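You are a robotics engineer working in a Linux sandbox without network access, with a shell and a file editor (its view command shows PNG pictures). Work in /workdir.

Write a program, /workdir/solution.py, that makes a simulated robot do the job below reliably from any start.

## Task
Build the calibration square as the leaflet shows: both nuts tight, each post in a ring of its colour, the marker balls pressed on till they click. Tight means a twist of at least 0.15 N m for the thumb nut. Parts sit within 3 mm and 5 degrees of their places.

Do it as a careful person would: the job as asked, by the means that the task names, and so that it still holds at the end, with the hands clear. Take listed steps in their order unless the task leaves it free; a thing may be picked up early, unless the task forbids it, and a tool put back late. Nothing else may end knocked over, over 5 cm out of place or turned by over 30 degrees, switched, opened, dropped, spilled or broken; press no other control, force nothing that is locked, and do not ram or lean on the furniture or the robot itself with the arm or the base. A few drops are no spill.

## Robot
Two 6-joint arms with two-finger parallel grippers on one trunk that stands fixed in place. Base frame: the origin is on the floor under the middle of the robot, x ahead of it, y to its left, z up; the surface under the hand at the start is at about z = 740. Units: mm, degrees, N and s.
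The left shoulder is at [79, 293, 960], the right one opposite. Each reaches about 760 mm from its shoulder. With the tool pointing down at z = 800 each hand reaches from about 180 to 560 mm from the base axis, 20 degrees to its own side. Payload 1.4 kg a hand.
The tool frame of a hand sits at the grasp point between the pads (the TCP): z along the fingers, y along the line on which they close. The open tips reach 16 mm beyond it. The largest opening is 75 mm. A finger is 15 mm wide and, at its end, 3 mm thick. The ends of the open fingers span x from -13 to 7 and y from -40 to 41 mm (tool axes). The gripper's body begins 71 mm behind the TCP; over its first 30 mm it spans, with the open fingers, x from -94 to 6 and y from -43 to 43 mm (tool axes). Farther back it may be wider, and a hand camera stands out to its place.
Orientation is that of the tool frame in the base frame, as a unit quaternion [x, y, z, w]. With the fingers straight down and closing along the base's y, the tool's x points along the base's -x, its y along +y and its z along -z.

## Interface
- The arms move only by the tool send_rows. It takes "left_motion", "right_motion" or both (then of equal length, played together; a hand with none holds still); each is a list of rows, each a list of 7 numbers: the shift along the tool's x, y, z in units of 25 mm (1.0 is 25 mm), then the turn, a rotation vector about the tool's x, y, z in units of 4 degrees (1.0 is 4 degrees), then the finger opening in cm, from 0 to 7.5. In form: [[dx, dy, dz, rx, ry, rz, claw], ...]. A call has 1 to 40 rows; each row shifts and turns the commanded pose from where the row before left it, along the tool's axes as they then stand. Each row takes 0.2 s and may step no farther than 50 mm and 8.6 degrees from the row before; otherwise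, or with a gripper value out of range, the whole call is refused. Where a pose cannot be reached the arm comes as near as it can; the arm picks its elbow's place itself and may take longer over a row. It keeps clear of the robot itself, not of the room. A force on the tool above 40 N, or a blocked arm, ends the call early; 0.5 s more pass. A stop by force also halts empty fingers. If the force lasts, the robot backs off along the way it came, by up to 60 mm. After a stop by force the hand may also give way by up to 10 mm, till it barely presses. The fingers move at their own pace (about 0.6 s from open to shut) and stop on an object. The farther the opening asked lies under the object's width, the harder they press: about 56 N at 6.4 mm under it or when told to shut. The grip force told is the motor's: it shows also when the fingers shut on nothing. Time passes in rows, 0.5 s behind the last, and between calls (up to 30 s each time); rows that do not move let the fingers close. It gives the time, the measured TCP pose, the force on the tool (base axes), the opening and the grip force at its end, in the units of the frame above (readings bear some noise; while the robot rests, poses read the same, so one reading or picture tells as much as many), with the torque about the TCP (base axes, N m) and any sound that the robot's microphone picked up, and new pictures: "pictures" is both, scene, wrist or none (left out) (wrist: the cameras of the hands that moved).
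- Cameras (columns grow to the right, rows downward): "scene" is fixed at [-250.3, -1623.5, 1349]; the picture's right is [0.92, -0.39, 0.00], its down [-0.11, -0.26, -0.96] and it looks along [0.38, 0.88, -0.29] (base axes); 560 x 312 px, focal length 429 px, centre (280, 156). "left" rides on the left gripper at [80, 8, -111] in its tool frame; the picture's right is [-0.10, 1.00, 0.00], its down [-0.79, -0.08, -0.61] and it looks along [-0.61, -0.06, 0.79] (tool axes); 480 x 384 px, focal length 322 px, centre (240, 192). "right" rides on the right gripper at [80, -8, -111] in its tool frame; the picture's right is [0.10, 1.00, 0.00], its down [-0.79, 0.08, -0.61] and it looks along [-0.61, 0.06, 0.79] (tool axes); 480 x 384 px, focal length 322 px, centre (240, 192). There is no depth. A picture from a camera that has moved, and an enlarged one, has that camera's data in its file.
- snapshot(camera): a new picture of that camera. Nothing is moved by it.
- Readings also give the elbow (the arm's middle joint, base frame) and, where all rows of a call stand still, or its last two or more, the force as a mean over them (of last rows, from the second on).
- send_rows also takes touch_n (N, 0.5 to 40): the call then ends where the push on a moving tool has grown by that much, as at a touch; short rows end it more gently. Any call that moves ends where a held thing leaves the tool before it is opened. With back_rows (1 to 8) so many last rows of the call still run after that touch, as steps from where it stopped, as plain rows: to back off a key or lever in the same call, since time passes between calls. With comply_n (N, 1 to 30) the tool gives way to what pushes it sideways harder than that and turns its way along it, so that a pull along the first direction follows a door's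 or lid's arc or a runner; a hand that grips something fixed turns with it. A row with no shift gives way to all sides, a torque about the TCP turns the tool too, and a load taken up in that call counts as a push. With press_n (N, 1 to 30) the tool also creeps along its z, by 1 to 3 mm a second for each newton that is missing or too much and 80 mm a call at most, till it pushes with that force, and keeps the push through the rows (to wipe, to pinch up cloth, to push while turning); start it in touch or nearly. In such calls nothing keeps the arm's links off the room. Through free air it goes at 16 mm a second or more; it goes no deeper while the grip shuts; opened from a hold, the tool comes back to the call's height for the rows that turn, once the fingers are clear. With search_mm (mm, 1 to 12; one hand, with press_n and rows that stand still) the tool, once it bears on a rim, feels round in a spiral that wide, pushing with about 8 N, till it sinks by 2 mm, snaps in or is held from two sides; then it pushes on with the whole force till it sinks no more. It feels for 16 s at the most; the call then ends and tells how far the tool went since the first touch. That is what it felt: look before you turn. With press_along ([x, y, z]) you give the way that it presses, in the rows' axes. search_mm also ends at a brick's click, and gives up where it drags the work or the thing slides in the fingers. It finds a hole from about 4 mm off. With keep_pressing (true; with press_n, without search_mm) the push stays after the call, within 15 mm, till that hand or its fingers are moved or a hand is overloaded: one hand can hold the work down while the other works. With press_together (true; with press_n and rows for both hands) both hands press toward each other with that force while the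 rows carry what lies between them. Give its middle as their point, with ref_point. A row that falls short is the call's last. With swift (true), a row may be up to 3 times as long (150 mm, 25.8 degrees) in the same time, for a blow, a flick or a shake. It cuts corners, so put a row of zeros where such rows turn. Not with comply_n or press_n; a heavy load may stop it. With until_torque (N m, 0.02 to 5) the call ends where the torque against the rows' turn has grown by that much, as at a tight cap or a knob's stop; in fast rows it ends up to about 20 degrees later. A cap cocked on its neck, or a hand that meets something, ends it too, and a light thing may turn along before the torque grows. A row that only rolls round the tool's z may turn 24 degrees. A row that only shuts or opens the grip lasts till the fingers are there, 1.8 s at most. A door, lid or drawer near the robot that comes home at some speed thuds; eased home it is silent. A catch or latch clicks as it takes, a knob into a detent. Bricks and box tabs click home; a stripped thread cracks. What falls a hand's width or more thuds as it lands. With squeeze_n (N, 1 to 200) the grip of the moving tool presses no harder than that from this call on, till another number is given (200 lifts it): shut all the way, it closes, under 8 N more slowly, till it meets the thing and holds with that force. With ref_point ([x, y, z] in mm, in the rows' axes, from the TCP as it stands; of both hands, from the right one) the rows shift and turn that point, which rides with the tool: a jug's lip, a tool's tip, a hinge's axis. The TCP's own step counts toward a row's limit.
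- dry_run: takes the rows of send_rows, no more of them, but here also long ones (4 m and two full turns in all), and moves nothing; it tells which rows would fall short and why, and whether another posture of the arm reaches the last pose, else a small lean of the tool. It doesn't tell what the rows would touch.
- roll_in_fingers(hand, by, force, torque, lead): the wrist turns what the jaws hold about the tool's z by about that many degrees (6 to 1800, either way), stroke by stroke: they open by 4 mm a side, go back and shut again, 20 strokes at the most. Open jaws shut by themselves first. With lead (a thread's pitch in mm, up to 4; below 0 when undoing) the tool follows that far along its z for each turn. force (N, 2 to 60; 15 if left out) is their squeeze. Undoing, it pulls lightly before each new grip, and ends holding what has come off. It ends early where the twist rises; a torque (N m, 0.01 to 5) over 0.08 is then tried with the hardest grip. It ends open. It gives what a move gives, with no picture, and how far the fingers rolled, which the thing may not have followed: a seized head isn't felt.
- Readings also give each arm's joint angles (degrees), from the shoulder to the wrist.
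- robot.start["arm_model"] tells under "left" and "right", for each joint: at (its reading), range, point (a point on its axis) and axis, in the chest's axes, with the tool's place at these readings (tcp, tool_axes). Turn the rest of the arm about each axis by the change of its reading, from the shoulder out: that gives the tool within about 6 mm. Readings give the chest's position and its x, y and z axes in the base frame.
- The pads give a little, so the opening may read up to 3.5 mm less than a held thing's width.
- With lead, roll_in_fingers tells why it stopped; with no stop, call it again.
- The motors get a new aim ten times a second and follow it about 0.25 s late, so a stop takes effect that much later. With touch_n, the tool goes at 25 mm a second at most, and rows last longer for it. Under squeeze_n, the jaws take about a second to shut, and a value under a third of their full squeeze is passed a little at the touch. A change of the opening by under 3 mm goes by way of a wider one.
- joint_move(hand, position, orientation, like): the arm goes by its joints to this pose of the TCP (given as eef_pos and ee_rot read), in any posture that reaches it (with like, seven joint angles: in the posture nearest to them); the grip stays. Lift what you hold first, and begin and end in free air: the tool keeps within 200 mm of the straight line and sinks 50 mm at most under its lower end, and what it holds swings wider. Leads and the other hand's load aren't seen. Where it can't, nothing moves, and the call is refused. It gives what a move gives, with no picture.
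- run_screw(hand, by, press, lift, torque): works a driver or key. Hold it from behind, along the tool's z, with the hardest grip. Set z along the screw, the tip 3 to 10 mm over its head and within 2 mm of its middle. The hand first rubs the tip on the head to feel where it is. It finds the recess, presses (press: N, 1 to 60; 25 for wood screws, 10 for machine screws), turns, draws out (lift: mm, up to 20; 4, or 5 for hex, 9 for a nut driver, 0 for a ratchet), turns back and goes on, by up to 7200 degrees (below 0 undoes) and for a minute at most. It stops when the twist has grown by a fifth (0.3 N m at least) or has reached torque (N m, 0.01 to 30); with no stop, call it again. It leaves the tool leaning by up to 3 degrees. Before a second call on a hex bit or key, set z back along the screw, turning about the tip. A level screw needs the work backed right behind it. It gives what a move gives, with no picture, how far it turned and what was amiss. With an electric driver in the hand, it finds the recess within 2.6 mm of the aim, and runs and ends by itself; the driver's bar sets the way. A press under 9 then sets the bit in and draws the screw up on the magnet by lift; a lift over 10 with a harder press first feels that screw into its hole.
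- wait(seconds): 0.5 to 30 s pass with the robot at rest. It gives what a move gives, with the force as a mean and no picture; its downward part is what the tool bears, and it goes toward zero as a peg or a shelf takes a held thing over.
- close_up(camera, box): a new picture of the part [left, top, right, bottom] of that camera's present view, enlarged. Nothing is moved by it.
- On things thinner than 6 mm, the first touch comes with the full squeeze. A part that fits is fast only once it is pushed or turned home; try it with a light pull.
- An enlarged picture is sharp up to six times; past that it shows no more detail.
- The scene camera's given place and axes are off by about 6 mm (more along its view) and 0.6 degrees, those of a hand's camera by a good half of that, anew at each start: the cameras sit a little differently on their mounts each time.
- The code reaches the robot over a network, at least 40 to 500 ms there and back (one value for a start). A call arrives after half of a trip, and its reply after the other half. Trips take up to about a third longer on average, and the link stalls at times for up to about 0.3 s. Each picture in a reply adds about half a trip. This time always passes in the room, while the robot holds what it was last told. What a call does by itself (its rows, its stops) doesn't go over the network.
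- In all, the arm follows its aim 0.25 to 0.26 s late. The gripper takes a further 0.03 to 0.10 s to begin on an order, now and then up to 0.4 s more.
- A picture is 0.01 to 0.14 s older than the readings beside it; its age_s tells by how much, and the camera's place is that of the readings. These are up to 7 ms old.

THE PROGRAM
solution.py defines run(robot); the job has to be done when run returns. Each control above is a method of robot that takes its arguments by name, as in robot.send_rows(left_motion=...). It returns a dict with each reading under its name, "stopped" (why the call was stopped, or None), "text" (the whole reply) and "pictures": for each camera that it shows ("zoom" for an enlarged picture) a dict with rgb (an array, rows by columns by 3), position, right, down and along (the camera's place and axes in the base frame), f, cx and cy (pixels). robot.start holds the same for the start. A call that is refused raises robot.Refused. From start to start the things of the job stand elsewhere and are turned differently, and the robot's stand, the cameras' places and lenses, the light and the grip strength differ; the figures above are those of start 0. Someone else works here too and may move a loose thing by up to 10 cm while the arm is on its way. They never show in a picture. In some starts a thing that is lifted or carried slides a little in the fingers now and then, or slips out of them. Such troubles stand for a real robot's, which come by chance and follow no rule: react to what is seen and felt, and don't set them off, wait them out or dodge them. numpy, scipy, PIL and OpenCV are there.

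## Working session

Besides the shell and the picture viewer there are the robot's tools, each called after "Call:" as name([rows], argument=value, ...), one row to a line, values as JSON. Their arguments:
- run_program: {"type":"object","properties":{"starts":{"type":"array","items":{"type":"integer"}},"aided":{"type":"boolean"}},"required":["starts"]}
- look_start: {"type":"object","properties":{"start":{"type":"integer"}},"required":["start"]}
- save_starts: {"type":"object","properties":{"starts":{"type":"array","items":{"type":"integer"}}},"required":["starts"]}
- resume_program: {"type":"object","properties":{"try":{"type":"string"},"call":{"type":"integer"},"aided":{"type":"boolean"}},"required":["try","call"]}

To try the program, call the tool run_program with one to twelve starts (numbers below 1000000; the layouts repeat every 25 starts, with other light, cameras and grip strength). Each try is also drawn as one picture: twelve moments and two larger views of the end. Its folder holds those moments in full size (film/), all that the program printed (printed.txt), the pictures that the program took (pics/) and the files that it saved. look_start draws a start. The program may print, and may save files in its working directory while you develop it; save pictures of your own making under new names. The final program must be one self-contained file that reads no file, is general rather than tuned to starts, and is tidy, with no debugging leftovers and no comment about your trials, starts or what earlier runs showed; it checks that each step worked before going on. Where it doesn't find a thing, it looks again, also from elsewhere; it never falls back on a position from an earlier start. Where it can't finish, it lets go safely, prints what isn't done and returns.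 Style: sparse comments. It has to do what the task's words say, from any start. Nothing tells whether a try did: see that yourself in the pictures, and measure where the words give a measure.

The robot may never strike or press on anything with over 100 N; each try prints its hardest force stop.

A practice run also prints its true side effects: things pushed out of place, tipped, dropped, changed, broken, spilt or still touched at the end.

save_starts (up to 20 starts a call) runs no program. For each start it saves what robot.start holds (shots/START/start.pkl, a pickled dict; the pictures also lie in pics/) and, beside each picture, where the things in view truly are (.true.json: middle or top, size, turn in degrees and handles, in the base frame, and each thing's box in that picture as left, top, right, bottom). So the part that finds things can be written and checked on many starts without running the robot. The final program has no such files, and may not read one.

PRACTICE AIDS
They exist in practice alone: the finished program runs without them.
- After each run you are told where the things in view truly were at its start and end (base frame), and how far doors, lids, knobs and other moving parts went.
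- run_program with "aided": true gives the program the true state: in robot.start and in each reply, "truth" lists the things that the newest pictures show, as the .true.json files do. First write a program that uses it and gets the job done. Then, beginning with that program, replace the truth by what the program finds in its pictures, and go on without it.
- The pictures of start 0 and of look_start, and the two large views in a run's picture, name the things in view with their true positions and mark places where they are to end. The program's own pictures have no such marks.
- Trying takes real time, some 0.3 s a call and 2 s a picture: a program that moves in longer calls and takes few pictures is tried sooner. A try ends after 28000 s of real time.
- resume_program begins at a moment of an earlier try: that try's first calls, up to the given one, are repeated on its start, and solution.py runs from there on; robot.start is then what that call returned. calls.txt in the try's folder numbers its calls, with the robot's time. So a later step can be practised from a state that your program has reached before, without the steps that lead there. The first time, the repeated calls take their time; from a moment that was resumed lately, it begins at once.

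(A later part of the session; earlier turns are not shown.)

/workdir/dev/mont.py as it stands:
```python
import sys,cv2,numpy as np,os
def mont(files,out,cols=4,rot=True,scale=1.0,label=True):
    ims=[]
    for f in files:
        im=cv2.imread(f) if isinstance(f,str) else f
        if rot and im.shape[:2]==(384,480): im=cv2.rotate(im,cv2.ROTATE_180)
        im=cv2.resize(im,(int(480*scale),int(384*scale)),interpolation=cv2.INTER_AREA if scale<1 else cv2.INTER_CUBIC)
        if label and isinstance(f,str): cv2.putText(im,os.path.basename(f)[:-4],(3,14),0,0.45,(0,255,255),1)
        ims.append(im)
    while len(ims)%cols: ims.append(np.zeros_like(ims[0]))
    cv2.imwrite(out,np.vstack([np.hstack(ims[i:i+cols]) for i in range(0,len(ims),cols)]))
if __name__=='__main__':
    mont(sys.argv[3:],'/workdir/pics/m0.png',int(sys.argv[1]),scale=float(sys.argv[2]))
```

Call:
run_program(starts=[18,67,43,32,33,35,36,37,39,40])

```text
start 18: the program ran to its end; ended at 3004 s after 1094 calls; force stops 0; side effects: none; picture: runs/049_start18/film.png
truly, at the start (base frame, mm): corner piece middle [382.0, -122.0, 756.0], turned 87.0 degrees; long arm middle [622.0, 36.0, 750.0], turned -74.0 degrees; short arm middle [496.0, 254.0, 750.0], turned -178.0 degrees; spirit level middle [500.0, 352.0, 749.0], turned -166.0 degrees; spirit level middle [346.0, 182.0, 749.0], turned 19.0 degrees; tall gold post middle [652.0, -319.0, 786.0], turned -95.0 degrees; short red post middle [339.0, -306.0, 759.0], turned 16.0 degrees; medium blue post middle [604.0, -360.0, 775.0], turned -95.0 degrees; short red post middle [596.0, -191.0, 759.0], turned -26.0 degrees; medium blue post middle [656.0, -274.0, 775.0], turned -95.0 degrees; tall gold post middle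 [648.0, -364.0, 786.0], turned -95.0 degrees; thumb nut middle [393.0, 53.0, 747.0], turned 165.0 degrees; thumb nut middle [393.0, 105.0, 747.0], turned 9.0 degrees; marker ball middle [367.0, -49.0, 754.0], turned -174.0 degrees; marker ball middle [502.0, -87.0, 754.0], turned -68.0 degrees; marker ball middle [410.0, -245.0, 754.0], turned -66.0 degrees
truly, at the end (base frame, mm): corner piece middle [346.0, -111.0, 756.0], turned 0.0 degrees; long arm middle [462.0, -137.0, 750.0], turned 0.0 degrees; short arm middle [317.0, -22.0, 750.0], turned 91.0 degrees; spirit level middle [317.0, 7.0, 762.0], turned 91.0 degrees; spirit level middle [466.0, -137.0, 762.0], turned 0.0 degrees; tall gold post middle [316.0, 57.0, 788.0], turned 18.0 degrees; short red post middle [569.0, -136.0, 768.0], turned 143.0 degrees; medium blue post middle [317.0, -43.0, 777.0], turned 172.0 degrees; short red post middle [414.0, -137.0, 768.0], turned 102.0 degrees; medium blue post middle [519.0, -137.0, 777.0], turned 22.0 degrees; tall gold post middle [319.0, -138.0, 789.0], turned -41.0 degrees; thumb nut middle [318.0, -87.0, 767.0], turned 143.0 degrees; thumb nut middle [370.0, -138.0, 767.0], turned 76.0 degrees; marker ball middle [317.0, -43.0, 814.0], turned -158.0 degrees; marker ball middle [414.0, -137.0, 796.0], turned -119.0 degrees; marker ball middle [319.0, -138.0, 836.0], turned -47.0 degrees
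moves 31 aside 3 descents 51 | TROUBLE: the held thing left the tool | TROUBLE: the short arm does not go in | REGRIP [0.7 -0.2 0.4 0.0 0.4 -0.2] 0.63 | REGRIP [0.9 0.1 1.3 -0.1 1.9 -0.1] 0.74 | REGRIP [3.3 -0.0 3.8 0.1 6.1 0.0] 0.64 | TROUBLE: cannot see the long arm in the fingers | REGRIP [3.2 -0.0 3.8 0.0 6.1 -0.0] 0.64 | TROUBLE: cannot see the long arm in the fingers | REGRIP [0.3 -0.1 1.2 0.0 0.8 -0.2] 0.78 | REGRIP [0.9 0.1 1.0 -0.0 1.6 -0.1] 0.69 | TROUBLE: the nut is not where it should be | REGRIP [0.3 -0.1 2.6 -0.0 -0.1 0.0] 1.0 | TROUBLE: the held thing left the tool | TROUBLE: the held thing left the tool | TROUBLE: the blue post does not go in | REGRIP [-0.0 -0.1 0.4 0.0 0.1 0.0] 1.0 | TROUBLE: the gold post is not where it should be | REGRIP [-0.2 -0.7 0.7 -0.1 19.3 -0.1] 0.75 | REGRIP [-0.2 -0.3 0.3 -0.0 0.2 -0.0] 0.87 | REGRIP [-0.2 -0.1 0.3 -0.0 -0.0 -0.0] 0.88 | RESULT True []

start 67: the program ran to its end; ended at 2634 s after 1010 calls; force stops 0; side effects: none; picture: runs/049_start67/film.png
truly, at the start (base frame, mm): corner piece middle [531.0, 185.0, 756.0], turned 152.0 degrees; long arm middle [696.0, 16.0, 750.0], turned -96.0 degrees; short arm middle [673.0, 352.0, 750.0], turned -87.0 degrees; spirit level middle [453.0, 352.0, 749.0], turned -53.0 degrees; spirit level middle [420.0, 206.0, 749.0], turned 36.0 degrees; tall gold post middle [537.0, -167.0, 786.0], turned -62.0 degrees; short red post middle [392.0, -366.0, 759.0], turned 136.0 degrees; medium blue post middle [519.0, -228.0, 775.0], turned -62.0 degrees; short red post middle [708.0, -371.0, 759.0], turned 39.0 degrees; medium blue post middle [516.0, -128.0, 775.0], turned -62.0 degrees; tall gold post middle [559.0, -207.0, 786.0], turned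 -62.0 degrees; thumb nut middle [467.0, 435.0, 747.0], turned -118.0 degrees; thumb nut middle [595.0, 93.0, 747.0], turned -98.0 degrees; marker ball middle [511.0, 94.0, 754.0], turned 83.0 degrees; marker ball middle [656.0, -168.0, 754.0], turned 126.0 degrees; marker ball middle [431.0, 8.0, 754.0], turned -38.0 degrees
truly, at the end (base frame, mm): corner piece middle [397.0, 132.0, 756.0], turned -91.0 degrees; long arm middle [367.0, 17.0, 750.0], turned -91.0 degrees; short arm middle [486.0, 159.0, 750.0], turned -1.0 degrees; spirit level middle [368.0, 14.0, 762.0], turned -91.0 degrees; spirit level middle [514.0, 159.0, 762.0], turned 0.0 degrees; tall gold post middle [565.0, 158.0, 788.0], turned -23.0 degrees; short red post middle [365.0, -89.0, 768.0], turned 150.0 degrees; medium blue post middle [465.0, 159.0, 777.0], turned -3.0 degrees; short red post middle [368.0, 66.0, 768.0], turned 179.0 degrees; medium blue post middle [366.0, -39.0, 777.0], turned -137.0 degrees; tall gold post middle [370.0, 160.0, 789.0], turned -24.0 degrees; thumb nut middle [422.0, 159.0, 767.0], turned 139.0 degrees; thumb nut middle [368.0, 108.0, 767.0], turned -149.0 degrees; marker ball middle [465.0, 159.0, 814.0], turned 176.0 degrees; marker ball middle [565.0, 158.0, 836.0], turned -165.0 degrees; marker ball middle [368.0, 66.0, 796.0], turned -63.0 degrees
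moves 40 aside 18 descents 35 | TROUBLE: the held thing left the tool | TROUBLE: the nut is not where it should be | TROUBLE: the long arm is not where it should be | TROUBLE: the long arm is not where it should be | TROUBLE: the long arm is not where it should be | TROUBLE: the long arm is not where it should be | TROUBLE: the long arm is not where it should be | TROUBLE: cannot see the long arm in the fingers | TROUBLE: the held thing left the tool | TROUBLE: the held thing left the tool | RESULT True []

start 43: the program ran to its end; ended at 3525 s after 1098 calls; force stops 0; side effects: none; picture: runs/049_start43/film.png
truly, at the start (base frame, mm): corner piece middle [382.0, -122.0, 756.0], turned 87.0 degrees; long arm middle [622.0, 36.0, 750.0], turned -74.0 degrees; short arm middle [496.0, 254.0, 750.0], turned -178.0 degrees; spirit level middle [500.0, 352.0, 749.0], turned -166.0 degrees; spirit level middle [346.0, 182.0, 749.0], turned 19.0 degrees; tall gold post middle [652.0, -319.0, 786.0], turned -95.0 degrees; short red post middle [339.0, -306.0, 759.0], turned 16.0 degrees; medium blue post middle [604.0, -360.0, 775.0], turned -95.0 degrees; short red post middle [596.0, -191.0, 759.0], turned -26.0 degrees; medium blue post middle [656.0, -274.0, 775.0], turned -95.0 degrees; tall gold post middle [648.0, -364.0, 786.0], turned -95.0 degrees; thumb nut middle [393.0, 53.0, 747.0], turned 165.0 degrees; thumb nut middle [393.0, 105.0, 747.0], turned 9.0 degrees; marker ball middle [367.0, -49.0, 754.0], turned -174.0 degrees; marker ball middle [502.0, -87.0, 754.0], turned -68.0 degrees; marker ball middle [410.0, -245.0, 754.0], turned -66.0 degrees
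truly, at the end (base frame, mm): corner piece middle [345.0, -110.0, 756.0], turned -1.0 degrees; long arm middle [460.0, -138.0, 750.0], turned 0.0 degrees; short arm middle [317.0, -22.0, 750.0], turned 90.0 degrees; spirit level middle [318.0, 8.0, 762.0], turned 90.0 degrees; spirit level middle [346.0, 182.0, 749.0], turned 19.0 degrees; tall gold post middle [652.0, -319.0, 786.0], turned -95.0 degrees; short red post middle [339.0, -306.0, 759.0], turned 16.0 degrees; medium blue post middle [604.0, -360.0, 775.0], turned -95.0 degrees; short red post middle [596.0, -191.0, 759.0], turned -26.0 degrees; medium blue post middle [656.0, -274.0, 775.0], turned -95.0 degrees; tall gold post middle [648.0, -364.0, 786.0], turned -95.0 degrees; thumb nut middle [369.0, -138.0, 767.0], turned 64.0 degrees; thumb nut middle [317.0, -86.0, 767.0], turned 10.0 degrees; marker ball middle [367.0, -49.0, 754.0], turned -174.0 degrees; marker ball middle [502.0, -87.0, 754.0], turned -68.0 degrees; marker ball middle [410.0, -245.0, 754.0], turned -66.0 degrees
moves 11 aside 1 descents 10 | TROUBLE: stopped in row 9 (right hand): the held thing left the tool; the commanded pose is now the measured o | TROUBLE: stopped in row 9 (right hand): the held thing left the tool; the commanded pose is now the measured o | REGRIP [0.2 0.2 2.4 -0.0 0.1 -0.0] 1.0 | TROUBLE: the held thing left the tool | TROUBLE: the level is not where it should be | REGRIP [-0.1 -0.3 0.1 0.0 -0.1 -0.0] 0.42 | take off level | TROUBLE: cannot find a level | TROUBLE: cannot find a level | TROUBLE: cannot find a level | TROUBLE: cannot find a level | TROUBLE: cannot find a level | TROUBLE: cannot find a level | TROUBLE: cannot find a level | TROUBLE: cannot find a level | TROUBLE: cannot find a level | TROUBLE: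 cannot find a level | TROUBLE: cannot find a level | TROUBLE: cannot find a level | RESULT False ['level not in place', 'level not in place', 'red post not in place', 'blue post not in place', '

start 32: the program ran to its end; ended at 1955 s after 778 calls; force stops 0; side effects: none; picture: runs/049_start32/film.png
truly, at the start (base frame, mm): corner piece middle [442.0, -69.0, 756.0], turned 171.0 degrees; long arm middle [507.0, 56.0, 750.0], turned 170.0 degrees; short arm middle [560.0, 220.0, 750.0], turned 74.0 degrees; spirit level middle [344.0, 10.0, 749.0], turned 132.0 degrees; spirit level middle [458.0, 276.0, 749.0], turned 76.0 degrees; tall gold post middle [518.0, -286.0, 786.0], turned -85.0 degrees; short red post middle [396.0, -150.0, 759.0], turned 99.0 degrees; medium blue post middle [477.0, -334.0, 775.0], turned -85.0 degrees; short red post middle [376.0, -349.0, 767.0], turned 172.0 degrees; medium blue post middle [514.0, -241.0, 775.0], turned -85.0 degrees; tall gold post middle [522.0, -330.0, 786.0], turned -85.0 degrees; thumb nut middle [541.0, -98.0, 747.0], turned 2.0 degrees; thumb nut middle [457.0, 345.0, 747.0], turned -136.0 degrees; marker ball middle [281.0, -61.0, 754.0], turned 75.0 degrees; marker ball middle [493.0, -407.0, 754.0], turned 179.0 degrees; marker ball middle [416.0, -466.0, 754.0], turned 25.0 degrees
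truly, at the end (base frame, mm): corner piece middle [325.0, 41.0, 756.0], turned -47.0 degrees; long arm middle [384.0, -63.0, 750.0], turned -47.0 degrees; short arm middle [370.0, 122.0, 750.0], turned 43.0 degrees; spirit level middle [387.0, -65.0, 762.0], turned 133.0 degrees; spirit level middle [392.0, 142.0, 762.0], turned 43.0 degrees; tall gold post middle [427.0, 176.0, 788.0], turned -39.0 degrees; short red post middle [457.0, -140.0, 768.0], turned 155.0 degrees; medium blue post middle [355.0, 107.0, 777.0], turned -19.0 degrees; short red post middle [351.0, -27.0, 768.0], turned -115.0 degrees; medium blue post middle [423.0, -104.0, 777.0], turned -125.0 degrees; tall gold post middle [285.0, 42.0, 789.0], turned 72.0 degrees; thumb nut middle [321.0, 4.0, 767.0], turned -55.0 degrees; thumb nut middle [323.0, 78.0, 767.0], turned 146.0 degrees; marker ball middle [355.0, 107.0, 814.0], turned 104.0 degrees; marker ball middle [351.0, -27.0, 796.0], turned -125.0 degrees; marker ball middle [423.0, -104.0, 814.0], turned 74.0 degrees
moves 28 aside 3 descents 23 | TROUBLE: stopped in row 10 (left hand): the held thing left the tool; the commanded pose is now the measured o | TROUBLE: stopped in row 14 (right hand): the held thing left the tool; the commanded pose is now the measured  | REGRIP [1.4 -0.2 3.0 -0.0 -3.7 -0.2] 0.62 | TROUBLE: the held thing left the tool | TROUBLE: the held thing left the tool | TROUBLE: the held thing left the tool | TROUBLE: the ball is not where it should be | RESULT True []

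start 33: the program ran to its end; ended at 4598 s after 1651 calls; force stops 0; side effects: none; picture: runs/049_start33/film.png
truly, at the start (base frame, mm): corner piece middle [563.0, 105.0, 756.0], turned -135.0 degrees; long arm middle [540.0, -100.0, 750.0], turned -90.0 degrees; short arm middle [306.0, 189.0, 750.0], turned -100.0 degrees; spirit level middle [402.0, -37.0, 749.0], turned 125.0 degrees; spirit level middle [396.0, 340.0, 749.0], turned 149.0 degrees; tall gold post middle [591.0, -340.0, 786.0], turned -92.0 degrees; short red post middle [419.0, -231.0, 759.0], turned 147.0 degrees; medium blue post middle [545.0, -384.0, 775.0], turned -92.0 degrees; short red post middle [444.0, 104.0, 759.0], turned 90.0 degrees; medium blue post middle [593.0, -295.0, 775.0], turned -92.0 degrees; tall gold post middle [590.0, -385.0, 786.0], turned -92.0 degrees; thumb nut middle [471.0, -188.0, 747.0], turned 25.0 degrees; thumb nut middle [374.0, 116.0, 747.0], turned -17.0 degrees; marker ball middle [276.0, -334.0, 754.0], turned -27.0 degrees; marker ball middle [352.0, -242.0, 754.0], turned 164.0 degrees; marker ball middle [400.0, -173.0, 754.0], turned -83.0 degrees
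truly, at the end (base frame, mm): corner piece middle [330.0, 0.0, 756.0], turned -106.0 degrees; long arm middle [273.0, -104.0, 750.0], turned -105.0 degrees; short arm middle [423.0, 4.0, 750.0], turned -15.0 degrees; spirit level middle [450.0, -3.0, 762.0], turned 165.0 degrees; spirit level middle [273.0, -108.0, 762.0], turned 76.0 degrees; tall gold post middle [311.0, 34.0, 789.0], turned -37.0 degrees; short red post middle [286.0, -58.0, 768.0], turned -174.0 degrees; medium blue post middle [259.0, -159.0, 777.0], turned -153.0 degrees; short red post middle [256.0, -200.0, 766.0], turned -63.0 degrees; medium blue post middle [402.0, 10.0, 777.0], turned -91.0 degrees; tall gold post middle [499.0, -16.0, 788.0], turned -49.0 degrees; thumb nut middle [297.0, -16.0, 767.0], turned 19.0 degrees; thumb nut middle [361.0, 20.0, 767.0], turned -65.0 degrees; marker ball middle [276.0, -334.0, 754.0], turned -27.0 degrees; marker ball middle [323.0, -223.0, 754.0], turned 78.0 degrees; marker ball middle [286.0, -58.0, 796.0], turned -60.0 degrees
moves 30 aside 4 descents 67 | REGRIP [1.0 -0.2 2.6 0.2 -3.3 0.1] 0.92 | TROUBLE: the held thing left the tool | TROUBLE: the short arm is not where it should be | TROUBLE: the held thing left the tool | HEARD thud | TROUBLE: the held thing left the tool | REGRIP [0.4 -0.0 5.2 -0.0 12.9 -0.0] 0.66 | REGRIP [-0.8 -0.0 0.8 -0.0 -1.4 -0.0] 0.83 | REGRIP [0.2 -0.4 0.6 -0.0 0.8 -0.0] 0.68 | TROUBLE: the ball does not go in | TROUBLE: the ball does not go in | TROUBLE: the ball does not go in | TROUBLE: the ball does not go in | TROUBLE: the red post is not where it should be | take off red post | TROUBLE: cannot find a red post | TROUBLE: cannot find a red post | TROUBLE: cannot find a red post | TROUBLE: cannot find a red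 post | TROUBLE: cannot find a red post | TROUBLE: cannot find a red post | TROUBLE: cannot find a red post | TROUBLE: cannot find a red post | TROUBLE: cannot find a red post | TROUBLE: cannot find a red post | TROUBLE: cannot find a red post | RESULT False ['red post not in place', 'ball not in place', 'ball not in place']

start 35: the program ran to its end; ended at 1466 s after 584 calls; force stops 0; side effects: none; picture: runs/049_start35/film.png
truly, at the start (base frame, mm): corner piece middle [347.0, -106.0, 756.0], turned 2.0 degrees; long arm middle [514.0, 24.0, 750.0], turned -87.0 degrees; short arm middle [430.0, 272.0, 750.0], turned 178.0 degrees; spirit level middle [435.0, 120.0, 749.0], turned 122.0 degrees; spirit level middle [301.0, 344.0, 749.0], turned 2.0 degrees; tall gold post middle [550.0, -262.0, 786.0], turned -98.0 degrees; short red post middle [230.0, -101.0, 759.0], turned 90.0 degrees; medium blue post middle [499.0, -300.0, 775.0], turned -98.0 degrees; short red post middle [672.0, -195.0, 759.0], turned -139.0 degrees; medium blue post middle [557.0, -217.0, 775.0], turned -98.0 degrees; tall gold post middle [543.0, -306.0, 786.0], turned -98.0 degrees; thumb nut middle [304.0, 78.0, 747.0], turned -27.0 degrees; thumb nut middle [401.0, 181.0, 747.0], turned 2.0 degrees; marker ball middle [428.0, -126.0, 754.0], turned 72.0 degrees; marker ball middle [452.0, -209.0, 762.0], turned -97.0 degrees; marker ball middle [311.0, -307.0, 754.0], turned -168.0 degrees
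truly, at the end (base frame, mm): corner piece middle [335.0, -86.0, 756.0], turned -82.0 degrees; long arm middle [325.0, -204.0, 750.0], turned -81.0 degrees; short arm middle [418.0, -44.0, 750.0], turned 9.0 degrees; spirit level middle [326.0, -208.0, 762.0], turned 99.0 degrees; spirit level middle [447.0, -40.0, 762.0], turned -171.0 degrees; tall gold post middle [338.0, -92.0, 758.0], turned -159.0 degrees; short red post middle [318.0, -157.0, 768.0], turned 39.0 degrees; medium blue post middle [333.0, -260.0, 777.0], turned -93.0 degrees; short red post middle [672.0, -195.0, 759.0], turned -139.0 degrees; medium blue post middle [670.0, -223.0, 747.0], turned -160.0 degrees; tall gold post middle [496.0, -32.0, 788.0], turned -55.0 degrees; thumb nut middle [311.0, -114.0, 767.0], turned -87.0 degrees; thumb nut middle [355.0, -55.0, 767.0], turned -62.0 degrees; marker ball middle [428.0, -126.0, 754.0], turned 72.0 degrees; marker ball middle [450.0, -208.0, 762.0], turned -97.0 degrees; marker ball middle [305.0, -400.0, 754.0], turned -152.0 degrees
moves 14 aside 1 descents 12 | TROUBLE: the held thing left the tool | TROUBLE: the held thing left the tool | TROUBLE: the held thing left the tool | TROUBLE: cannot get hold of the gold post | TROUBLE: cannot get hold of the gold post | TROUBLE: cannot get hold of the gold post | TROUBLE: cannot get hold of the gold post | TROUBLE: cannot get hold of the gold post | TROUBLE: cannot get hold of the gold post | TROUBLE: cannot get hold of the gold post | TROUBLE: cannot get hold of the gold post | TROUBLE: cannot get hold of the gold post | TROUBLE: cannot get hold of the gold post | TROUBLE: cannot get hold of the gold post | TROUBLE: cannot get hold of the gold post | RESULT False ['red post not in place',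 'blue post not in place', 'gold post not in place', 'ball not in place'

start 36: the program ran to its end; ended at 1865 s after 789 calls; force stops 0; side effects: none; picture: runs/049_start36/film.png
truly, at the start (base frame, mm): corner piece middle [494.0, 272.0, 756.0], turned 24.0 degrees; long arm middle [495.0, -133.0, 750.0], turned -3.0 degrees; short arm middle [499.0, 6.0, 750.0], turned 83.0 degrees; spirit level middle [300.0, -8.0, 749.0], turned 79.0 degrees; spirit level middle [632.0, 291.0, 749.0], turned -118.0 degrees; tall gold post middle [489.0, -382.0, 786.0], turned -99.0 degrees; short red post middle [269.0, -176.0, 759.0], turned 91.0 degrees; medium blue post middle [437.0, -420.0, 775.0], turned -99.0 degrees; short red post middle [644.0, 97.0, 759.0], turned 84.0 degrees; medium blue post middle [496.0, -338.0, 775.0], turned -99.0 degrees; tall gold post middle [481.0, -427.0, 786.0], turned -99.0 degrees; thumb nut middle [400.0, 0.0, 747.0], turned -142.0 degrees; thumb nut middle [417.0, 56.0, 747.0], turned 158.0 degrees; marker ball middle [556.0, -235.0, 754.0], turned 70.0 degrees; marker ball middle [700.0, -365.0, 754.0], turned 2.0 degrees; marker ball middle [340.0, -185.0, 754.0], turned 71.0 degrees
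truly, at the end (base frame, mm): corner piece middle [328.0, -32.0, 756.0], turned -31.0 degrees; long arm middle [412.0, -116.0, 750.0], turned -31.0 degrees; short arm middle [350.0, 57.0, 750.0], turned 59.0 degrees; tall gold post middle [391.0, 125.0, 788.0], turned -33.0 degrees; short red post middle [371.0, -91.0, 768.0], turned -71.0 degrees; medium blue post middle [339.0, 40.0, 777.0], turned 12.0 degrees; tall gold post middle [290.0, -42.0, 789.0], turned 34.0 degrees; thumb nut middle [335.0, -68.0, 767.0], turned 159.0 degrees; thumb nut middle [316.0, 3.0, 767.0], turned 111.0 degrees; marker ball middle [290.0, -42.0, 836.0], turned 2.0 degrees; marker ball middle [339.0, 40.0, 814.0], turned 37.0 degrees; marker ball middle [371.0, -91.0, 796.0], turned -157.0 degrees; blue data lead middle [348.0, -555.0, 743.0]; marker holder middle [418.0, -371.0, 749.0], turned -99.0 degrees; yellow sync lead middle [348.0, -655.0, 743.0]; blue plug middle [455.0, -581.0, 747.0], turned -90.0 degrees
moves 28 aside 5 descents 27 | TROUBLE: the held thing left the tool | TROUBLE: the short arm is not where it should be | TROUBLE: the held thing left the tool | REGRIP [3.6 0.1 0.3 0.0 8.5 0.0] 0.9 | REGRIP [-1.5 -0.1 2.1 -0.0 0.3 -0.0] 1.0 | TROUBLE: the held thing left the tool | RESULT True []

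start 37: the program ran to its end; ended at 2536 s after 989 calls; force stops 0; side effects: none; picture: runs/049_start37/film.png
truly, at the start (base frame, mm): corner piece middle [268.0, -61.0, 756.0], turned 156.0 degrees; long arm middle [545.0, 129.0, 750.0], turned -70.0 degrees; short arm middle [438.0, 84.0, 750.0], turned 84.0 degrees; spirit level middle [317.0, 118.0, 749.0], turned -36.0 degrees; spirit level middle [592.0, 325.0, 749.0], turned -20.0 degrees; tall gold post middle [575.0, -307.0, 786.0], turned -98.0 degrees; short red post middle [429.0, -158.0, 759.0], turned -5.0 degrees; medium blue post middle [524.0, -345.0, 775.0], turned -98.0 degrees; short red post middle [538.0, -93.0, 759.0], turned 151.0 degrees; medium blue post middle [581.0, -262.0, 775.0], turned -98.0 degrees; tall gold post middle [568.0, -351.0, 786.0], turned -98.0 degrees; thumb nut middle [376.0, 312.0, 747.0], turned -65.0 degrees; thumb nut middle [434.0, 257.0, 747.0], turned -107.0 degrees; marker ball middle [366.0, -327.0, 754.0], turned 136.0 degrees; marker ball middle [308.0, 44.0, 754.0], turned -99.0 degrees; marker ball middle [564.0, -34.0, 754.0], turned 16.0 degrees
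truly, at the end (base frame, mm): corner piece middle [330.0, -45.0, 756.0], turned -92.0 degrees; long arm middle [300.0, -160.0, 750.0], turned -91.0 degrees; short arm middle [419.0, -19.0, 750.0], turned -1.0 degrees; spirit level middle [448.0, -20.0, 762.0], turned -1.0 degrees; spirit level middle [300.0, -164.0, 762.0], turned -91.0 degrees; tall gold post middle [303.0, -17.0, 789.0], turned -96.0 degrees; short red post middle [301.0, -112.0, 768.0], turned -6.0 degrees; medium blue post middle [298.0, -217.0, 777.0], turned 170.0 degrees; short red post middle [298.0, -267.0, 768.0], turned 30.0 degrees; medium blue post middle [398.0, -18.0, 777.0], turned -65.0 degrees; tall gold post middle [498.0, -21.0, 788.0], turned -61.0 degrees; thumb nut middle [355.0, -18.0, 767.0], turned -135.0 degrees; thumb nut middle [302.0, -69.0, 767.0], turned 161.0 degrees; marker ball middle [303.0, -17.0, 836.0], turned 177.0 degrees; marker ball middle [301.0, -112.0, 796.0], turned -105.0 degrees; marker ball middle [498.0, -21.0, 836.0], turned 27.0 degrees
moves 28 aside 1 descents 41 | TROUBLE: the held thing left the tool | REGRIP [-0.1 -0.0 0.0 0.0 -0.4 0.0] 1.0 | TROUBLE: the held thing left the tool | TROUBLE: the held thing left the tool | REGRIP [-0.3 -0.1 0.6 -0.0 0.0 -0.0] 0.62 | TROUBLE: the corner piece is not where it should be | TROUBLE: the gold post is not where it should be | TROUBLE: the gold post is not where it should be | REGRIP [2.5 0.1 -3.6 0.0 -14.4 0.0] 0.79 | TROUBLE: the gold post does not go in | TROUBLE: the gold post does not go in | RESULT True []

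start 39: the program ran to its end; ended at 1658 s after 583 calls; force stops 0; side effects: none; picture: runs/049_start39/film.png
truly, at the start (base frame, mm): corner piece middle [334.0, 157.0, 756.0], turned 23.0 degrees; long arm middle [357.0, -21.0, 750.0], turned -6.0 degrees; short arm middle [288.0, 433.0, 750.0], turned 143.0 degrees; spirit level middle [508.0, 111.0, 749.0], turned 71.0 degrees; spirit level middle [248.0, 144.0, 749.0], turned 88.0 degrees; tall gold post middle [563.0, -208.0, 786.0], turned -95.0 degrees; short red post middle [259.0, -117.0, 759.0], turned 119.0 degrees; medium blue post middle [515.0, -249.0, 775.0], turned -95.0 degrees; short red post middle [522.0, -367.0, 759.0], turned -96.0 degrees; medium blue post middle [567.0, -163.0, 775.0], turned -95.0 degrees; tall gold post middle [560.0, -253.0, 786.0], turned -95.0 degrees; thumb nut middle [566.0, 196.0, 747.0], turned -52.0 degrees; thumb nut middle [430.0, 148.0, 747.0], turned -31.0 degrees; marker ball middle [619.0, -329.0, 754.0], turned -58.0 degrees; marker ball middle [225.0, -158.0, 754.0], turned 151.0 degrees; marker ball middle [425.0, -307.0, 754.0], turned 104.0 degrees
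truly, at the end (base frame, mm): corner piece middle [327.0, 81.0, 756.0], turned -46.0 degrees; long arm middle [389.0, -21.0, 750.0], turned -45.0 degrees; short arm middle [370.0, 163.0, 750.0], turned 45.0 degrees; spirit level middle [392.0, -23.0, 762.0], turned 135.0 degrees; spirit level middle [391.0, 184.0, 762.0], turned 45.0 degrees; tall gold post middle [332.0, 72.0, 758.0], turned -133.0 degrees; medium blue post middle [355.0, 149.0, 777.0], turned -42.0 degrees; short red post middle [354.0, 14.0, 768.0], turned -82.0 degrees; medium blue post middle [429.0, -61.0, 777.0], turned -63.0 degrees; tall gold post middle [558.0, -253.0, 786.0], turned -95.0 degrees; thumb nut middle [324.0, 44.0, 767.0], turned 142.0 degrees; thumb nut middle [325.0, 118.0, 767.0], turned -57.0 degrees; marker ball middle [619.0, -329.0, 754.0], turned -58.0 degrees; marker ball middle [225.0, -158.0, 754.0], turned 151.0 degrees; marker ball middle [544.0, -316.0, 754.0], turned -57.0 degrees; marker ball middle [425.0, -307.0, 754.0], turned 104.0 degrees
moves 14 aside 0 descents 13 | REGRIP [1.2 -0.2 -1.1 -0.0 -0.2 -0.2] 0.72 | TROUBLE: the nut is not where it should be | TROUBLE: the held thing left the tool | TROUBLE: the held thing left the tool | TROUBLE: cannot get hold of the gold post | TROUBLE: cannot get hold of the gold post | TROUBLE: cannot get hold of the gold post | TROUBLE: cannot get hold of the gold post | TROUBLE: cannot get hold of the gold post | TROUBLE: cannot get hold of the gold post | TROUBLE: cannot get hold of the gold post | TROUBLE: cannot get hold of the gold post | TROUBLE: cannot get hold of the gold post | TROUBLE: cannot get hold of the gold post | TROUBLE: cannot get hold of the gold post | TROUBLE: cannot get hold of the gold post |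 TROUBLE: cannot get hold of the gold post | RESULT False ['gold post not in place', 'gold post not in place', 'ball not in place', 'ball not in place', 'b

start 40: the program ran to its end; ended at 1668 s after 667 calls; force stops 0; side effects: none; picture: runs/049_start40/film.png
truly, at the start (base frame, mm): corner piece middle [234.0, -170.0, 756.0], turned 153.0 degrees; long arm middle [474.0, -153.0, 750.0], turned -86.0 degrees; short arm middle [452.0, 118.0, 750.0], turned -15.0 degrees; spirit level middle [328.0, 30.0, 749.0], turned 163.0 degrees; spirit level middle [368.0, 304.0, 749.0], turned -40.0 degrees; tall gold post middle [553.0, -401.0, 786.0], turned -104.0 degrees; short red post middle [351.0, -106.0, 759.0], turned -49.0 degrees; medium blue post middle [498.0, -434.0, 775.0], turned -104.0 degrees; short red post middle [621.0, -329.0, 759.0], turned 48.0 degrees; medium blue post middle [564.0, -358.0, 775.0], turned -104.0 degrees; tall gold post middle [542.0, -445.0, 786.0], turned -104.0 degrees; thumb nut middle [367.0, -28.0, 747.0], turned -173.0 degrees; thumb nut middle [298.0, -74.0, 747.0], turned -47.0 degrees; marker ball middle [546.0, -262.0, 754.0], turned 44.0 degrees; marker ball middle [283.0, -282.0, 754.0], turned 99.0 degrees; marker ball middle [275.0, -431.0, 754.0], turned 174.0 degrees
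truly, at the end (base frame, mm): corner piece middle [327.0, 11.0, 756.0], turned -89.0 degrees; long arm middle [302.0, -106.0, 750.0], turned -88.0 degrees; short arm middle [414.0, 39.0, 750.0], turned 0.0 degrees; spirit level middle [302.0, -110.0, 762.0], turned -89.0 degrees; spirit level middle [444.0, 39.0, 762.0], turned 0.0 degrees; tall gold post middle [493.0, 39.0, 788.0], turned -50.0 degrees; short red post middle [300.0, -57.0, 768.0], turned -38.0 degrees; medium blue post middle [393.0, 39.0, 777.0], turned -93.0 degrees; short red post middle [305.0, -212.0, 768.0], turned 120.0 degrees; medium blue post middle [303.0, -162.0, 777.0], turned -157.0 degrees; tall gold post middle [298.0, 38.0, 789.0], turned 28.0 degrees; thumb nut middle [300.0, -14.0, 767.0], turned -180.0 degrees; thumb nut middle [350.0, 39.0, 767.0], turned -29.0 degrees; marker ball middle [300.0, -57.0, 796.0], turned 35.0 degrees; marker ball middle [393.0, 39.0, 814.0], turned 179.0 degrees; marker ball middle [305.0, -212.0, 796.0], turned -131.0 degrees
moves 25 aside 2 descents 21 | TROUBLE: the short arm is not where it should be | TROUBLE: the held thing left the tool | TROUBLE: the held thing left the tool | TROUBLE: the held thing left the tool | TROUBLE: no free way | RESULT True []
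```

```bash
cd /workdir; cat src/k_inspect.py; grep -n -B14 -A3 "take off level" runs/049_start43/log.txt | cut -c1-200; grep -n -B3 -A2 "left the tool" runs/049_start43/log.txt runs/049_start32/log.txt| cut -c1-200 | head -50
```

```text
# ---------------------------------------------------------------- looking at the square

def without_spin(thing, pose, before):
    """The pose, but for a round thing turned about its own axis as it was before."""
    return Pose(pose.p, swing(before.R[:, 2], pose.R[:, 2]) @ before.R) if thing.shape.spin <= 30 else pose


def offset(thing, pose, other):
    """Shift of the thing's middle and turn between two of its poses."""
    centre = Pose(thing.shape.middle)
    return (without_spin(thing, pose, other) * centre).minus(other * centre)


class Inspection(Workplace):
    """Keeps track of the square and of what sits on it."""

    def move_along(self, place, change):
        for other in self.places:
            if other.thing and place.carries(other):
                other.thing.pose = (change * other.thing.pose).trued

    def fit_flat(self, look, place):
        """A flat part's pose in a picture, or None."""
        thing = place.thing
        for reach in (4, 10, 22):
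            fit = Fit([look], thing.shape, thing.pose, [1.5 * reach, 1.5 * reach, 0.5, 0.1, 0.1, reach / 2], reach,
                      self.screens(thing, look.arm.held))
            if fit.support > 0.55 + reach / 200 and fit.count >= 30:
                note("flat", thing.kind, offset(thing, fit.pose, thing.pose), fit.support, fit.count)
                return fit.pose
        note("no flat", thing.kind, fit.support, fit.count)
        return None

    def keep_up(self, place, pose):
        """Moves the square to where one of its flat parts is seen. An arm turns by itself until its nut is tight."""
        change = Pose.flat(*pose.p[:2], pose.yaw) * place.pose.inverse
        if place.carrier and not any(other.tight for other in self.places if other.carrier is place):
            pivot = place.pose(((DOWEL + STUD) / 2, 0, 0))
            shift = Pose(change(pivot) - pivot)
            self.move_along(place, shift.inverse * change)
            change = shift
        self.move_along(self.places[0], change)

    def see_target(self, look, place):
        """Where a picture shows a place to be."""
        base, post = place.base, place.carrier.thing
        seen = self.fit_flat(look, base)
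        if seen is None:
            raise Lost(base.thing)
        self.keep_up(base, seen)
        error = seen * base.pose.inverse
        if place.carrier is base:
            return error * place.target
        fit = Fit([look], SEATED[post.kind], error * place.carrier.target, [0.7, 0.7, 0.3, 0.3, 0.3, 0.1], 3,
                  [(shape, error * pose) for shape, pose in self.screens(post, look.arm.held)])
        note("post", offset(post, fit.pose, error * post.pose), fit.support, fit.count)
        if fit.support < 0.4:
            raise Lost(post)
        return fit.pose * place.offset

    def anchored(self, looks, place):
        """The looks that show a flat part, each set true to that part."""
        kept = []
        for look in map(copy.copy, looks):
            seen = self.fit_flat(look, place)
            if seen:
                if not kept:
                    self.keep_up(place, seen)
                error = place.pose * seen.inverse
                look.camera, look.screens = error * look.camera, [(shape, error * pose) for shape, pose in look.screens]
                kept.append(look)
        return kept

    def arm_sits(self, looks, place):
        offs = [place.target.inverse * pose for look in self.anchored(looks, place.carrier)
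                for pose in [self.fit_flat(look, place)] if pose]
        if not offs:
            return False
        pivot = np.array([(DOWEL + STUD) / 2, 0, 0])
        shift, skew = np.median([off(pivot) - pivot for off in offs], 0), np.median([off.yaw for off in offs])
        note("skew", shift, np.array([off.yaw for off in offs]))
        self.move_along(place, place.target.turned(rz(skew), place.target(pivot)) * place.pose.inverse)
        return norm(shift[:2]) < 2.5 and abs(skew) < 4

    def sits(self, looks, place):
        """Whether a part is seen in its place."""
        thing = place.thing
        if thing.kind in RINGS:
            return self.arm_sits(looks, place)
        looks = [look for look in looks if look.inside(look.project(thing.middle))]
        looks, target = self.anchored(looks, place.base), place.target
        if thing.kind == "nut":
            target = Pose(target.p * [1, 1, 0] + thing.pose.p[2] * UP)
        fit = Fit(looks, SEATED[thing.kind], target, [1, 1, 3, 2, 2, 2], 4, self.screens(thing))
        off = offset(thing, fit.pose, target)
        note("sits", thing.kind, off, fit.support, fit.count)
        if fit.support < 0.5 or norm(off[:2]) > 2.5 or abs(off[2]) > 2.5 or norm(off[3:]) > 5:
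            return False
        thing.pose = target.raised(off[2] * (thing.kind == "nut"))
        return True

    def take_off(self, place):
        """Counts a part, and all that it carries, as loose again."""
        note("take off", place.kind)
        for other in self.places:
            if other.thing and place.carries(other):
                other.thing.doubtful, other.thing, other.tight = True, None, False

    def find_square(self):
        """Seeks the square by one of its arms. False if it has none yet."""
        for place in self.places[1:3]:
            if place.thing:
                found = self.seek(place.kind, place.thing.middle, [other.thing for other in self.places])
                self.move_along(self.places[0], found.pose * place.pose.inverse)
                return True
        return False

    def confirm(self, place, seen):
        """Looks for a part in its place: in the pictures seen so far, then in new ones."""
        for count in (0, 2, 4):
            point = place.pose((STUD, 0, DECK)) if place.kind in RINGS else place.thing.middle
            seen += [(point, look) for look in self.views_of(point, count, 250 - 15 * count)]
            looks = [look for other, look in seen if norm(point - other) < 75][-max(count, 2):]
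            if looks and (self.sits(looks, place) if place.carrier else self.anchored(looks, place)):
                place.thing.doubtful = False
                return True
        for look in looks: show(look, [(SEATED[p.kind], p.pose) for p in self.places if p.thing])
        return False

    def inspect(self, places):
        """Looks whether parts of the square sit in their places, and takes the others off the list."""
        seen = []
        for place in places:
            balls = [other for other in self.places if other.carrier is place and other.kind == "ball" and other.thing]
            if not place.thing or any(self.confirm(other, seen) for other in balls + [place]):
                if place.thing:
                    place.thing.doubtful = False
                continue
            base = place.base if place.carrier else place
            if self.anchored([look for _, look in seen[-4:]], base) or not self.find_square() or not self.confirm(place, []):
                self.take_off(place)
132- flat short arm [-0.8 -0.4 1.1 -0.0 -0.0 -0.0] 0.89 322
133- sits level [0.5 0.1 -0.4 -0.0 0.1 0.1] 0.47 32
134-[v31] flat short arm [1.2 0.1 0.2 0.0 -0.0 0.1] 0.89 233
135- flat short arm [-0.5 1.1 0.1 0.0 -0.0 -0.1] 0.86 301
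136- sits level [0.5 0.3 0.6 0.1 0.2 -0.1] 0.39 47
137- flat short arm [-1.1 1.2 0.0 0.0 -0.0 -0.0] 0.85 289
138- flat short arm [0.7 -1.3 0.1 0.0 -0.0 -0.0] 0.97 230
139- flat short arm [0.2 -0.0 0.0 0.0 0.0 0.1] 0.85 312
140- flat short arm [-0.3 -1.0 0.2 -0.0 -0.0 -0.0] 0.85 307
141- sits level [0.5 0.3 -0.0 0.3 0.5 -0.2] 0.44 112
142-[v32][v33][v34][v35] flat short arm [-0.0 -0.0 0.0 0.0 -0.0 0.0] 0.94 289
143- flat short arm [0.7 -1.3 0.1 0.0 -0.0 -0.0] 0.97 230
144- flat short arm [0.2 -0.0 0.0 0.0 0.0 0.1] 0.85 312
145- flat short arm [-0.3 -1.0 0.2 -0.0 -0.0 -0.0] 0.85 307
146: take off level
147- TROUBLE: cannot find a level 
148- TROUBLE: cannot find a level 
149- TROUBLE: cannot find a level 
runs/049_start43/log.txt-2- site [310.0 -140.0 740.0] 0.0 (np.float64(20.23607965096275), np.int64(3169))
runs/049_start43/log.txt-3-[ck28 84s] MOVE corner piece right place [402.0 -152.7 740.0] [310.0 -140.0 740.0] 0.09 0.0
runs/049_start43/log.txt-4-[v1] seen [0.1 -0.1 -0.0 -0.0 -0.0 -0.1] 0.85 274
runs/049_start43/log.txt:5: TROUBLE: stopped in row 9 (right hand): the held thing left the tool; the commanded pose is now the measured one 
runs/049_start43/log.txt-6- found corner piece [400.6 -151.9 740.0] 87.44 0.0 2
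runs/049_start43/log.txt-7-[ck40 145s] MOVE corner piece right place [400.6 -151.9 740.0] [310.0 -140.0 740.0] 0.79 0.0
runs/049_start43/log.txt-8-[v2] seen [0.2 0.2 -0.0 -0.0 -0.0 -0.1] 0.86 277
runs/049_start43/log.txt:9: TROUBLE: stopped in row 9 (right hand): the held thing left the tool; the commanded pose is now the measured one 
runs/049_start43/log.txt-10- found corner piece [398.5 -147.5 740.0] 89.96 0.0 2
runs/049_start43/log.txt-11-[ck53 182s] MOVE corner piece right place [398.5 -147.5 740.0] [310.0 -140.0 740.0] 1.24 24.0
--
runs/049_start43/log.txt-115-[v25] seen [0.6 -0.2 -0.0 -0.0 -0.0 -0.1] 0.98 98
runs/049_start43/log.txt-116- closed 14.8 [1.7 -0.6 -1.1]
runs/049_start43/log.txt-117-[ck444 1076s] LETFALL level [472.6 231.7 811.1]
runs/049_start43/log.txt:118: TROUBLE: the held thing left the tool 
runs/049_start43/log.txt-119- found level [492.0 234.6 740.0] -178.67 0.0 16
runs/049_start43/log.txt-120-[ck468 1153s] MOVE level left place [492.0 234.6 740.0] [310.4 5.9 753.0] 0.66 24.0
--
runs/049_start32/log.txt-11-[v4] seen [1.0 -0.6 -0.1 -0.0 -0.0 -0.0] 0.92 282
runs/049_start32/log.txt-12-   again [-1.9 0.5 -4.0]
runs/049_start32/log.txt-13-   again [-2.4 -0.3 -3.0]
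runs/049_start32/log.txt:14: TROUBLE: stopped in row 10 (left hand): the held thing left the tool; the commanded pose is now the measured one 
runs/049_start32/log.txt-15- found corner piece [472.2 -39.7 740.0] 171.11 0.0 2
runs/049_start32/log.txt-16-[ck57 186s] MOVE corner piece left place [472.2 -39.7 740.0] [290.0 40.0 740.0] 2.03 24.0
--
runs/049_start32/log.txt-24-[v8] seen [-0.6 0.7 -0.1 -0.0 -0.0 0.0] 0.96 436
runs/049_start32/log.txt-25-   again [-1.1 1.4 -4.4]
runs/049_start32/log.txt-26- closed 31.8 [0.7 0.1 0.0]
runs/049_start32/log.txt:27:[ck79 251s] TROUBLE: stopped in row 14 (right hand): the held thing left the tool; the commanded pose is now the measured one 
runs/049_start32/log.txt-28- found long arm [616.8 34.3 740.0] -164.64 0.0 2
runs/049_start32/log.txt-29-[ck86 268s] MOVE long arm right place [616.8 34.3 740.0] [288.8 41.4 740.0] 0.75 24.0
--
runs/049_start32/log.txt-44-[v13] seen [0.7 0.1 -0.1 -0.0 0.0 -0.0] 0.9 462
runs/049_start32/log.txt-45- closed 32.1 [-0.2 -0.4 -0.7]
runs/049_start32/log.txt-46-[ck122 358s] LETFALL short arm [417.1 123.7 808.0]
runs/049_start32/log.txt:47: TROUBLE: the held thing left the tool 
runs/049_start32/log.txt-48- found short arm [436.1 61.8 740.0] 61.68 0.0 2
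runs/049_start32/log.txt-49-[ck131 376s] MOVE short arm left place [436.1 61.8 740.0] [290.6 43.1 740.0] 0.2 0.0
--
runs/049_start32/log.txt-146-   again [-2.1 0.1 -0.1]
runs/049_start32/log.txt-147- closed 11.6 [-0.6 0.3 0.9]
runs/049_start32/log.txt-148-[ck499 1248s] LETFALL blue post [489.5 -193.7 834.2]
runs/049_start32/log.txt:149: TROUBLE: the held thing left the tool 
runs/049_start32/log.txt-150- found blue post [510.6 -227.5 758.3] 17.24 0.57 4
runs/049_start32/log.txt-151-[ck510 1272s] MOVE blue post right place [510.6 -227.5 758.3] [427.0 -100.6 749.0] 0.37 0.57
--
runs/049_start32/log.txt-171-[v40] seen [0.5 0.6 0.0 0.0 0.0 0.0] 0.86 65
runs/049_start32/log.txt-172- closed 11.8 [0.6 0.5 1.2]
runs/049_start32/log.txt-173-[ck550 1366s] LETFALL red post [379.4 -74.7 823.8]
runs/049_start32/log.txt:174: TROUBLE: the held thing left the tool 
```

```bash
cd /workdir; sed -n 165,262p src/g_finding.py; for s in 35 39; do grep -A4 "LETFALL" runs/049_start$s/log.txt | cut -c1-160; done; ls runs/049_start35 | grep -v "^ck\|^v0"; ls runs/049_start35/film
```

```text
                b[used] -= J.T @ weight @ miss
            own = np.linalg.inv(A[size:, size:] + np.diag(np.repeat([0.25, 0.07], 3) ** -2.0))
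            H += A[:size, :size] - A[:size, size:] @ own @ A[size:, :size]
            g += b[:size] - A[:size, size:] @ own @ b[size:]
            solved.append((look, own @ b[size:], own @ A[size:, :size]))
        step = np.linalg.solve(H, g)
        for k, arm in enumerate(arms):
            arm.errors = arm.errors + step[k * count:(k + 1) * count]
        for thing, move in zip(things, step[count * len(arms):].reshape(-1, 6)):
            centre = Pose(thing.shape.middle)
            thing.pose = (thing.pose * centre).nudged(move) * centre.inverse
        for look, alone, coupled in solved:
            look.error = alone - coupled @ step


def add_sighting(thing, look, fit):
    both = np.kron(np.eye(2), look.camera.R)
    relative = look.camera.inverse * fit.pose * Pose(thing.shape.middle)
    thing.sightings.append((look, relative, both.T @ fit.information @ both, fit.support))


def spot(look, things, reach, kinds=KIT, fresh=True):
    """Finds things in a picture, and adds them or their sightings to the list."""
    look.refresh()
    for kind in kinds:
        shape, known, seen = SHAPES[kind], [thing for thing in things if thing.kind == kind], []
        starts = [[t.pose] for t in known if look.sees(t.middle[None])[0]]
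        for poses in starts + (list(look.guesses(kind)) if fresh else []):
            if not poses or any(norm(look.project(poses[0](shape.middle)) - pixel) < 12 for pixel in seen):
                continue
            best = None
            for pose in poses:
                fit = measure([look], kind, pose, reach, loose=reach / 2)
                if fit and (best is None or fit.support > best.support + 0.03):
                    best = fit
                if best and best.support > 0.9 and best.pose.lean < 10:
                    break
            if best:
                found = Thing(kind, best.pose)
                seen.append(look.project(found.middle))
                ray = unit(found.middle - look.camera.p)
                gaps = [norm(cross(t.middle - found.middle, ray)) + 0.3 * norm(t.middle - found.middle)
                        + 0.5 * angle_between(t.pose.R[:, 2], found.pose.R[:, 2]) for t in known]
                if not gaps or min(gaps) > 4 * reach:
                    known.append(found)
                    things.append(found)
                    gaps.append(0)
                thing = known[np.argmin(gaps)]
                if not (thing.sightings and thing.sightings[-1][0] is look):
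                    add_sighting(thing, look, best)


def overlap(a, b):
    return min(solid.distance(a.pose.local(b.middle)) for solid in a.shape.solids) < 5


def weed(things, spare=0):
    """Keeps the best seen things of each kind."""
    kept = []
    for thing in sorted(things, key=lambda t: -t.evidence * (1.5 - t.pose.lean / 180 + (t.shape.spin == 360))):
        if (thing.sightings and -4 < thing.floor - TABLE < 24 and not any(overlap(k, thing) for k in kept)
                and sum(k.kind == thing.kind for k in kept) < KIT[thing.kind] + spare):
            kept.append(thing)
    return kept


def balance(looks):
    """Takes each camera's white from the middle of the bench."""
    points = np.array(list(itertools.product(range(320, 560, 8), range(-440, 300, 8), [TABLE])))
    for arm in {look.arm for look in looks}:
        own = [look for look in looks if look.arm is arm]
        rgb = np.vstack([look.sample(look.project(points))[look.sees(points, grow=8)] for look in own])
        ratio = np.median(rgb[np.abs(tint(rgb) - np.median(tint(rgb))) < 0.05], 0)
        arm.white = arm.white * ratio
        for look in own:
            look.image /= ratio


def find_things(arms, looks):
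    """Finds the parts in the pictures, and the arms' errors along with them."""
    things = []
    for i, look in enumerate(looks):
        spot(look, things, 7 if sum(other.arm is look.arm for other in looks[:i]) < 5 else 5)
        calibrate(arms, things, 2)
        things = weed(things, 3)
    return recount(looks, things, arms)


def recount(looks, things, arms=(), kinds=KIT):
    """Seeks things in all pictures, then keeps those that several pictures agree on."""
    for spare in (8, 0):
        for thing in things:
            thing.sightings = []
        for look in looks:
            spot(look, things, 3, kinds, fresh=spare > 0)
        calibrate(arms, things)
        things = weed(things, spare)
    return things
[ck404 1014s] LETFALL level [434.7 70.4 818.4]
 TROUBLE: the held thing left the tool 
 found level [435.0 103.2 740.0] 134.95 0.0 2
[ck414 1032s] MOVE level left place [435.0 103.2 740.0] [323.6 -205.9 753.0] 0.71 24.0
[v17] seen [-0.8 -0.8 -0.0 -0.0 -0.0 -1.3] 0.91 98
--
[ck461 1147s] LETFALL blue post [526.7 -183.3 836.9]
 TROUBLE: the held thing left the tool 
 found blue post [676.9 -252.4 746.5] -84.84 90.0 3
[ck471 1166s] MOVE gold post right place [545.2 -260.9 747.5] [298.5 -62.4 749.0] 0.37 0.0
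[v25] seen [0.5 0.3 0.1 -0.0 -0.0 0.0] 0.91 106
--
[ck476 1185s] LETFALL gold post [309.1 -66.6 822.9]
 TROUBLE: the held thing left the tool 
 found gold post [356.0 -113.3 749.2] 169.3 72.24 6
[ck493 1246s] MOVE gold post right place [538.5 -305.5 747.5] [491.6 -35.7 749.0] 0.5 12.0
[v26] seen [0.6 0.5 0.2 -0.0 0.0 0.0] 0.99 114
[ck416 1020s] LETFALL level [477.6 144.7 811.3]
 TROUBLE: the held thing left the tool 
 found level [494.9 128.2 740.0] 91.05 0.0 2
[ck425 1037s] MOVE level left place [494.9 128.2 740.0] [393.0 -26.6 753.0] 0.19 0.0
[v22] seen [-0.6 0.2 -0.0 0.0 0.0 -0.4] 0.93 93
--
[ck484 1187s] LETFALL gold post [292.7 76.1 820.3]
 TROUBLE: the held thing left the tool 
 found gold post [296.8 104.7 750.4] 134.63 90.0 6
[ck501 1249s] MOVE red post right place [522.1 -370.1 740.0] [357.3 11.6 749.0] 0.3 0.0
[v32] seen [1.2 -0.8 -0.0 -0.0 -0.0 0.0] 1.0 76
calls.txt
film
film.png
lags.pkl
log.pkl
log.txt
pics
printed.txt
solution.py
00_0s.png
01_38s.png
02_75s.png
03_175s.png
04_249s.png
05_346s.png
06_488s.png
07_671s.png
08_876s.png
09_1083s.png
10_1272s.png
11_1466s.png
```

```bash
cd /workdir; sed -n 120,133p runs/049_start43/log.txt | cut -c1-170; python dev/mont.py 3 0.55 runs/049_start43/v026.jpg runs/049_start43/v029.jpg runs/049_start43/v031.jpg runs/049_start43/v032.jpg runs/049_start43/v033.jpg runs/049_start43/v034.jpg
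```

```text
[ck468 1153s] MOVE level left place [492.0 234.6 740.0] [310.4 5.9 753.0] 0.66 24.0
[v26][v27] TROUBLE: the level is not where it should be 
 found level [492.8 234.3 740.0] 1.21 0.0 2
[ck480 1187s] MOVE level left place [492.8 234.3 740.0] [310.4 5.9 753.0] 0.76 0.0
[v28] seen [-0.6 0.1 -0.0 -0.0 0.0 -0.1] 0.64 64
 closed 14.8 [1.4 -0.1 2.2]
[ck485 1200s] grip [0.1 -0.1 0.1 -0.0 0.0 0.0] 0.45 29
[v29] REGRIP [-0.1 -0.3 0.1 0.0 -0.1 -0.0] 0.42
 grip [0.0 0.1 0.0 -0.0 0.1 0.0] 0.44 28
 flat short arm [0.8 -0.0 0.2 -0.0 0.0 0.1] 0.87 223
[v30]   hover 1 [0.0 0.1 -1.0]
 0.2,0.1,3.9 0.5,0.3,0.1 0.3,0.0,-0.2   sunk [-0.1 0.2 -0.2] [1.4 -1.1 5.4]
 flat short arm [-0.8 -0.4 1.1 -0.0 -0.0 -0.0] 0.89 322
 sits level [0.5 0.1 -0.4 -0.0 0.1 0.1] 0.47 32
```

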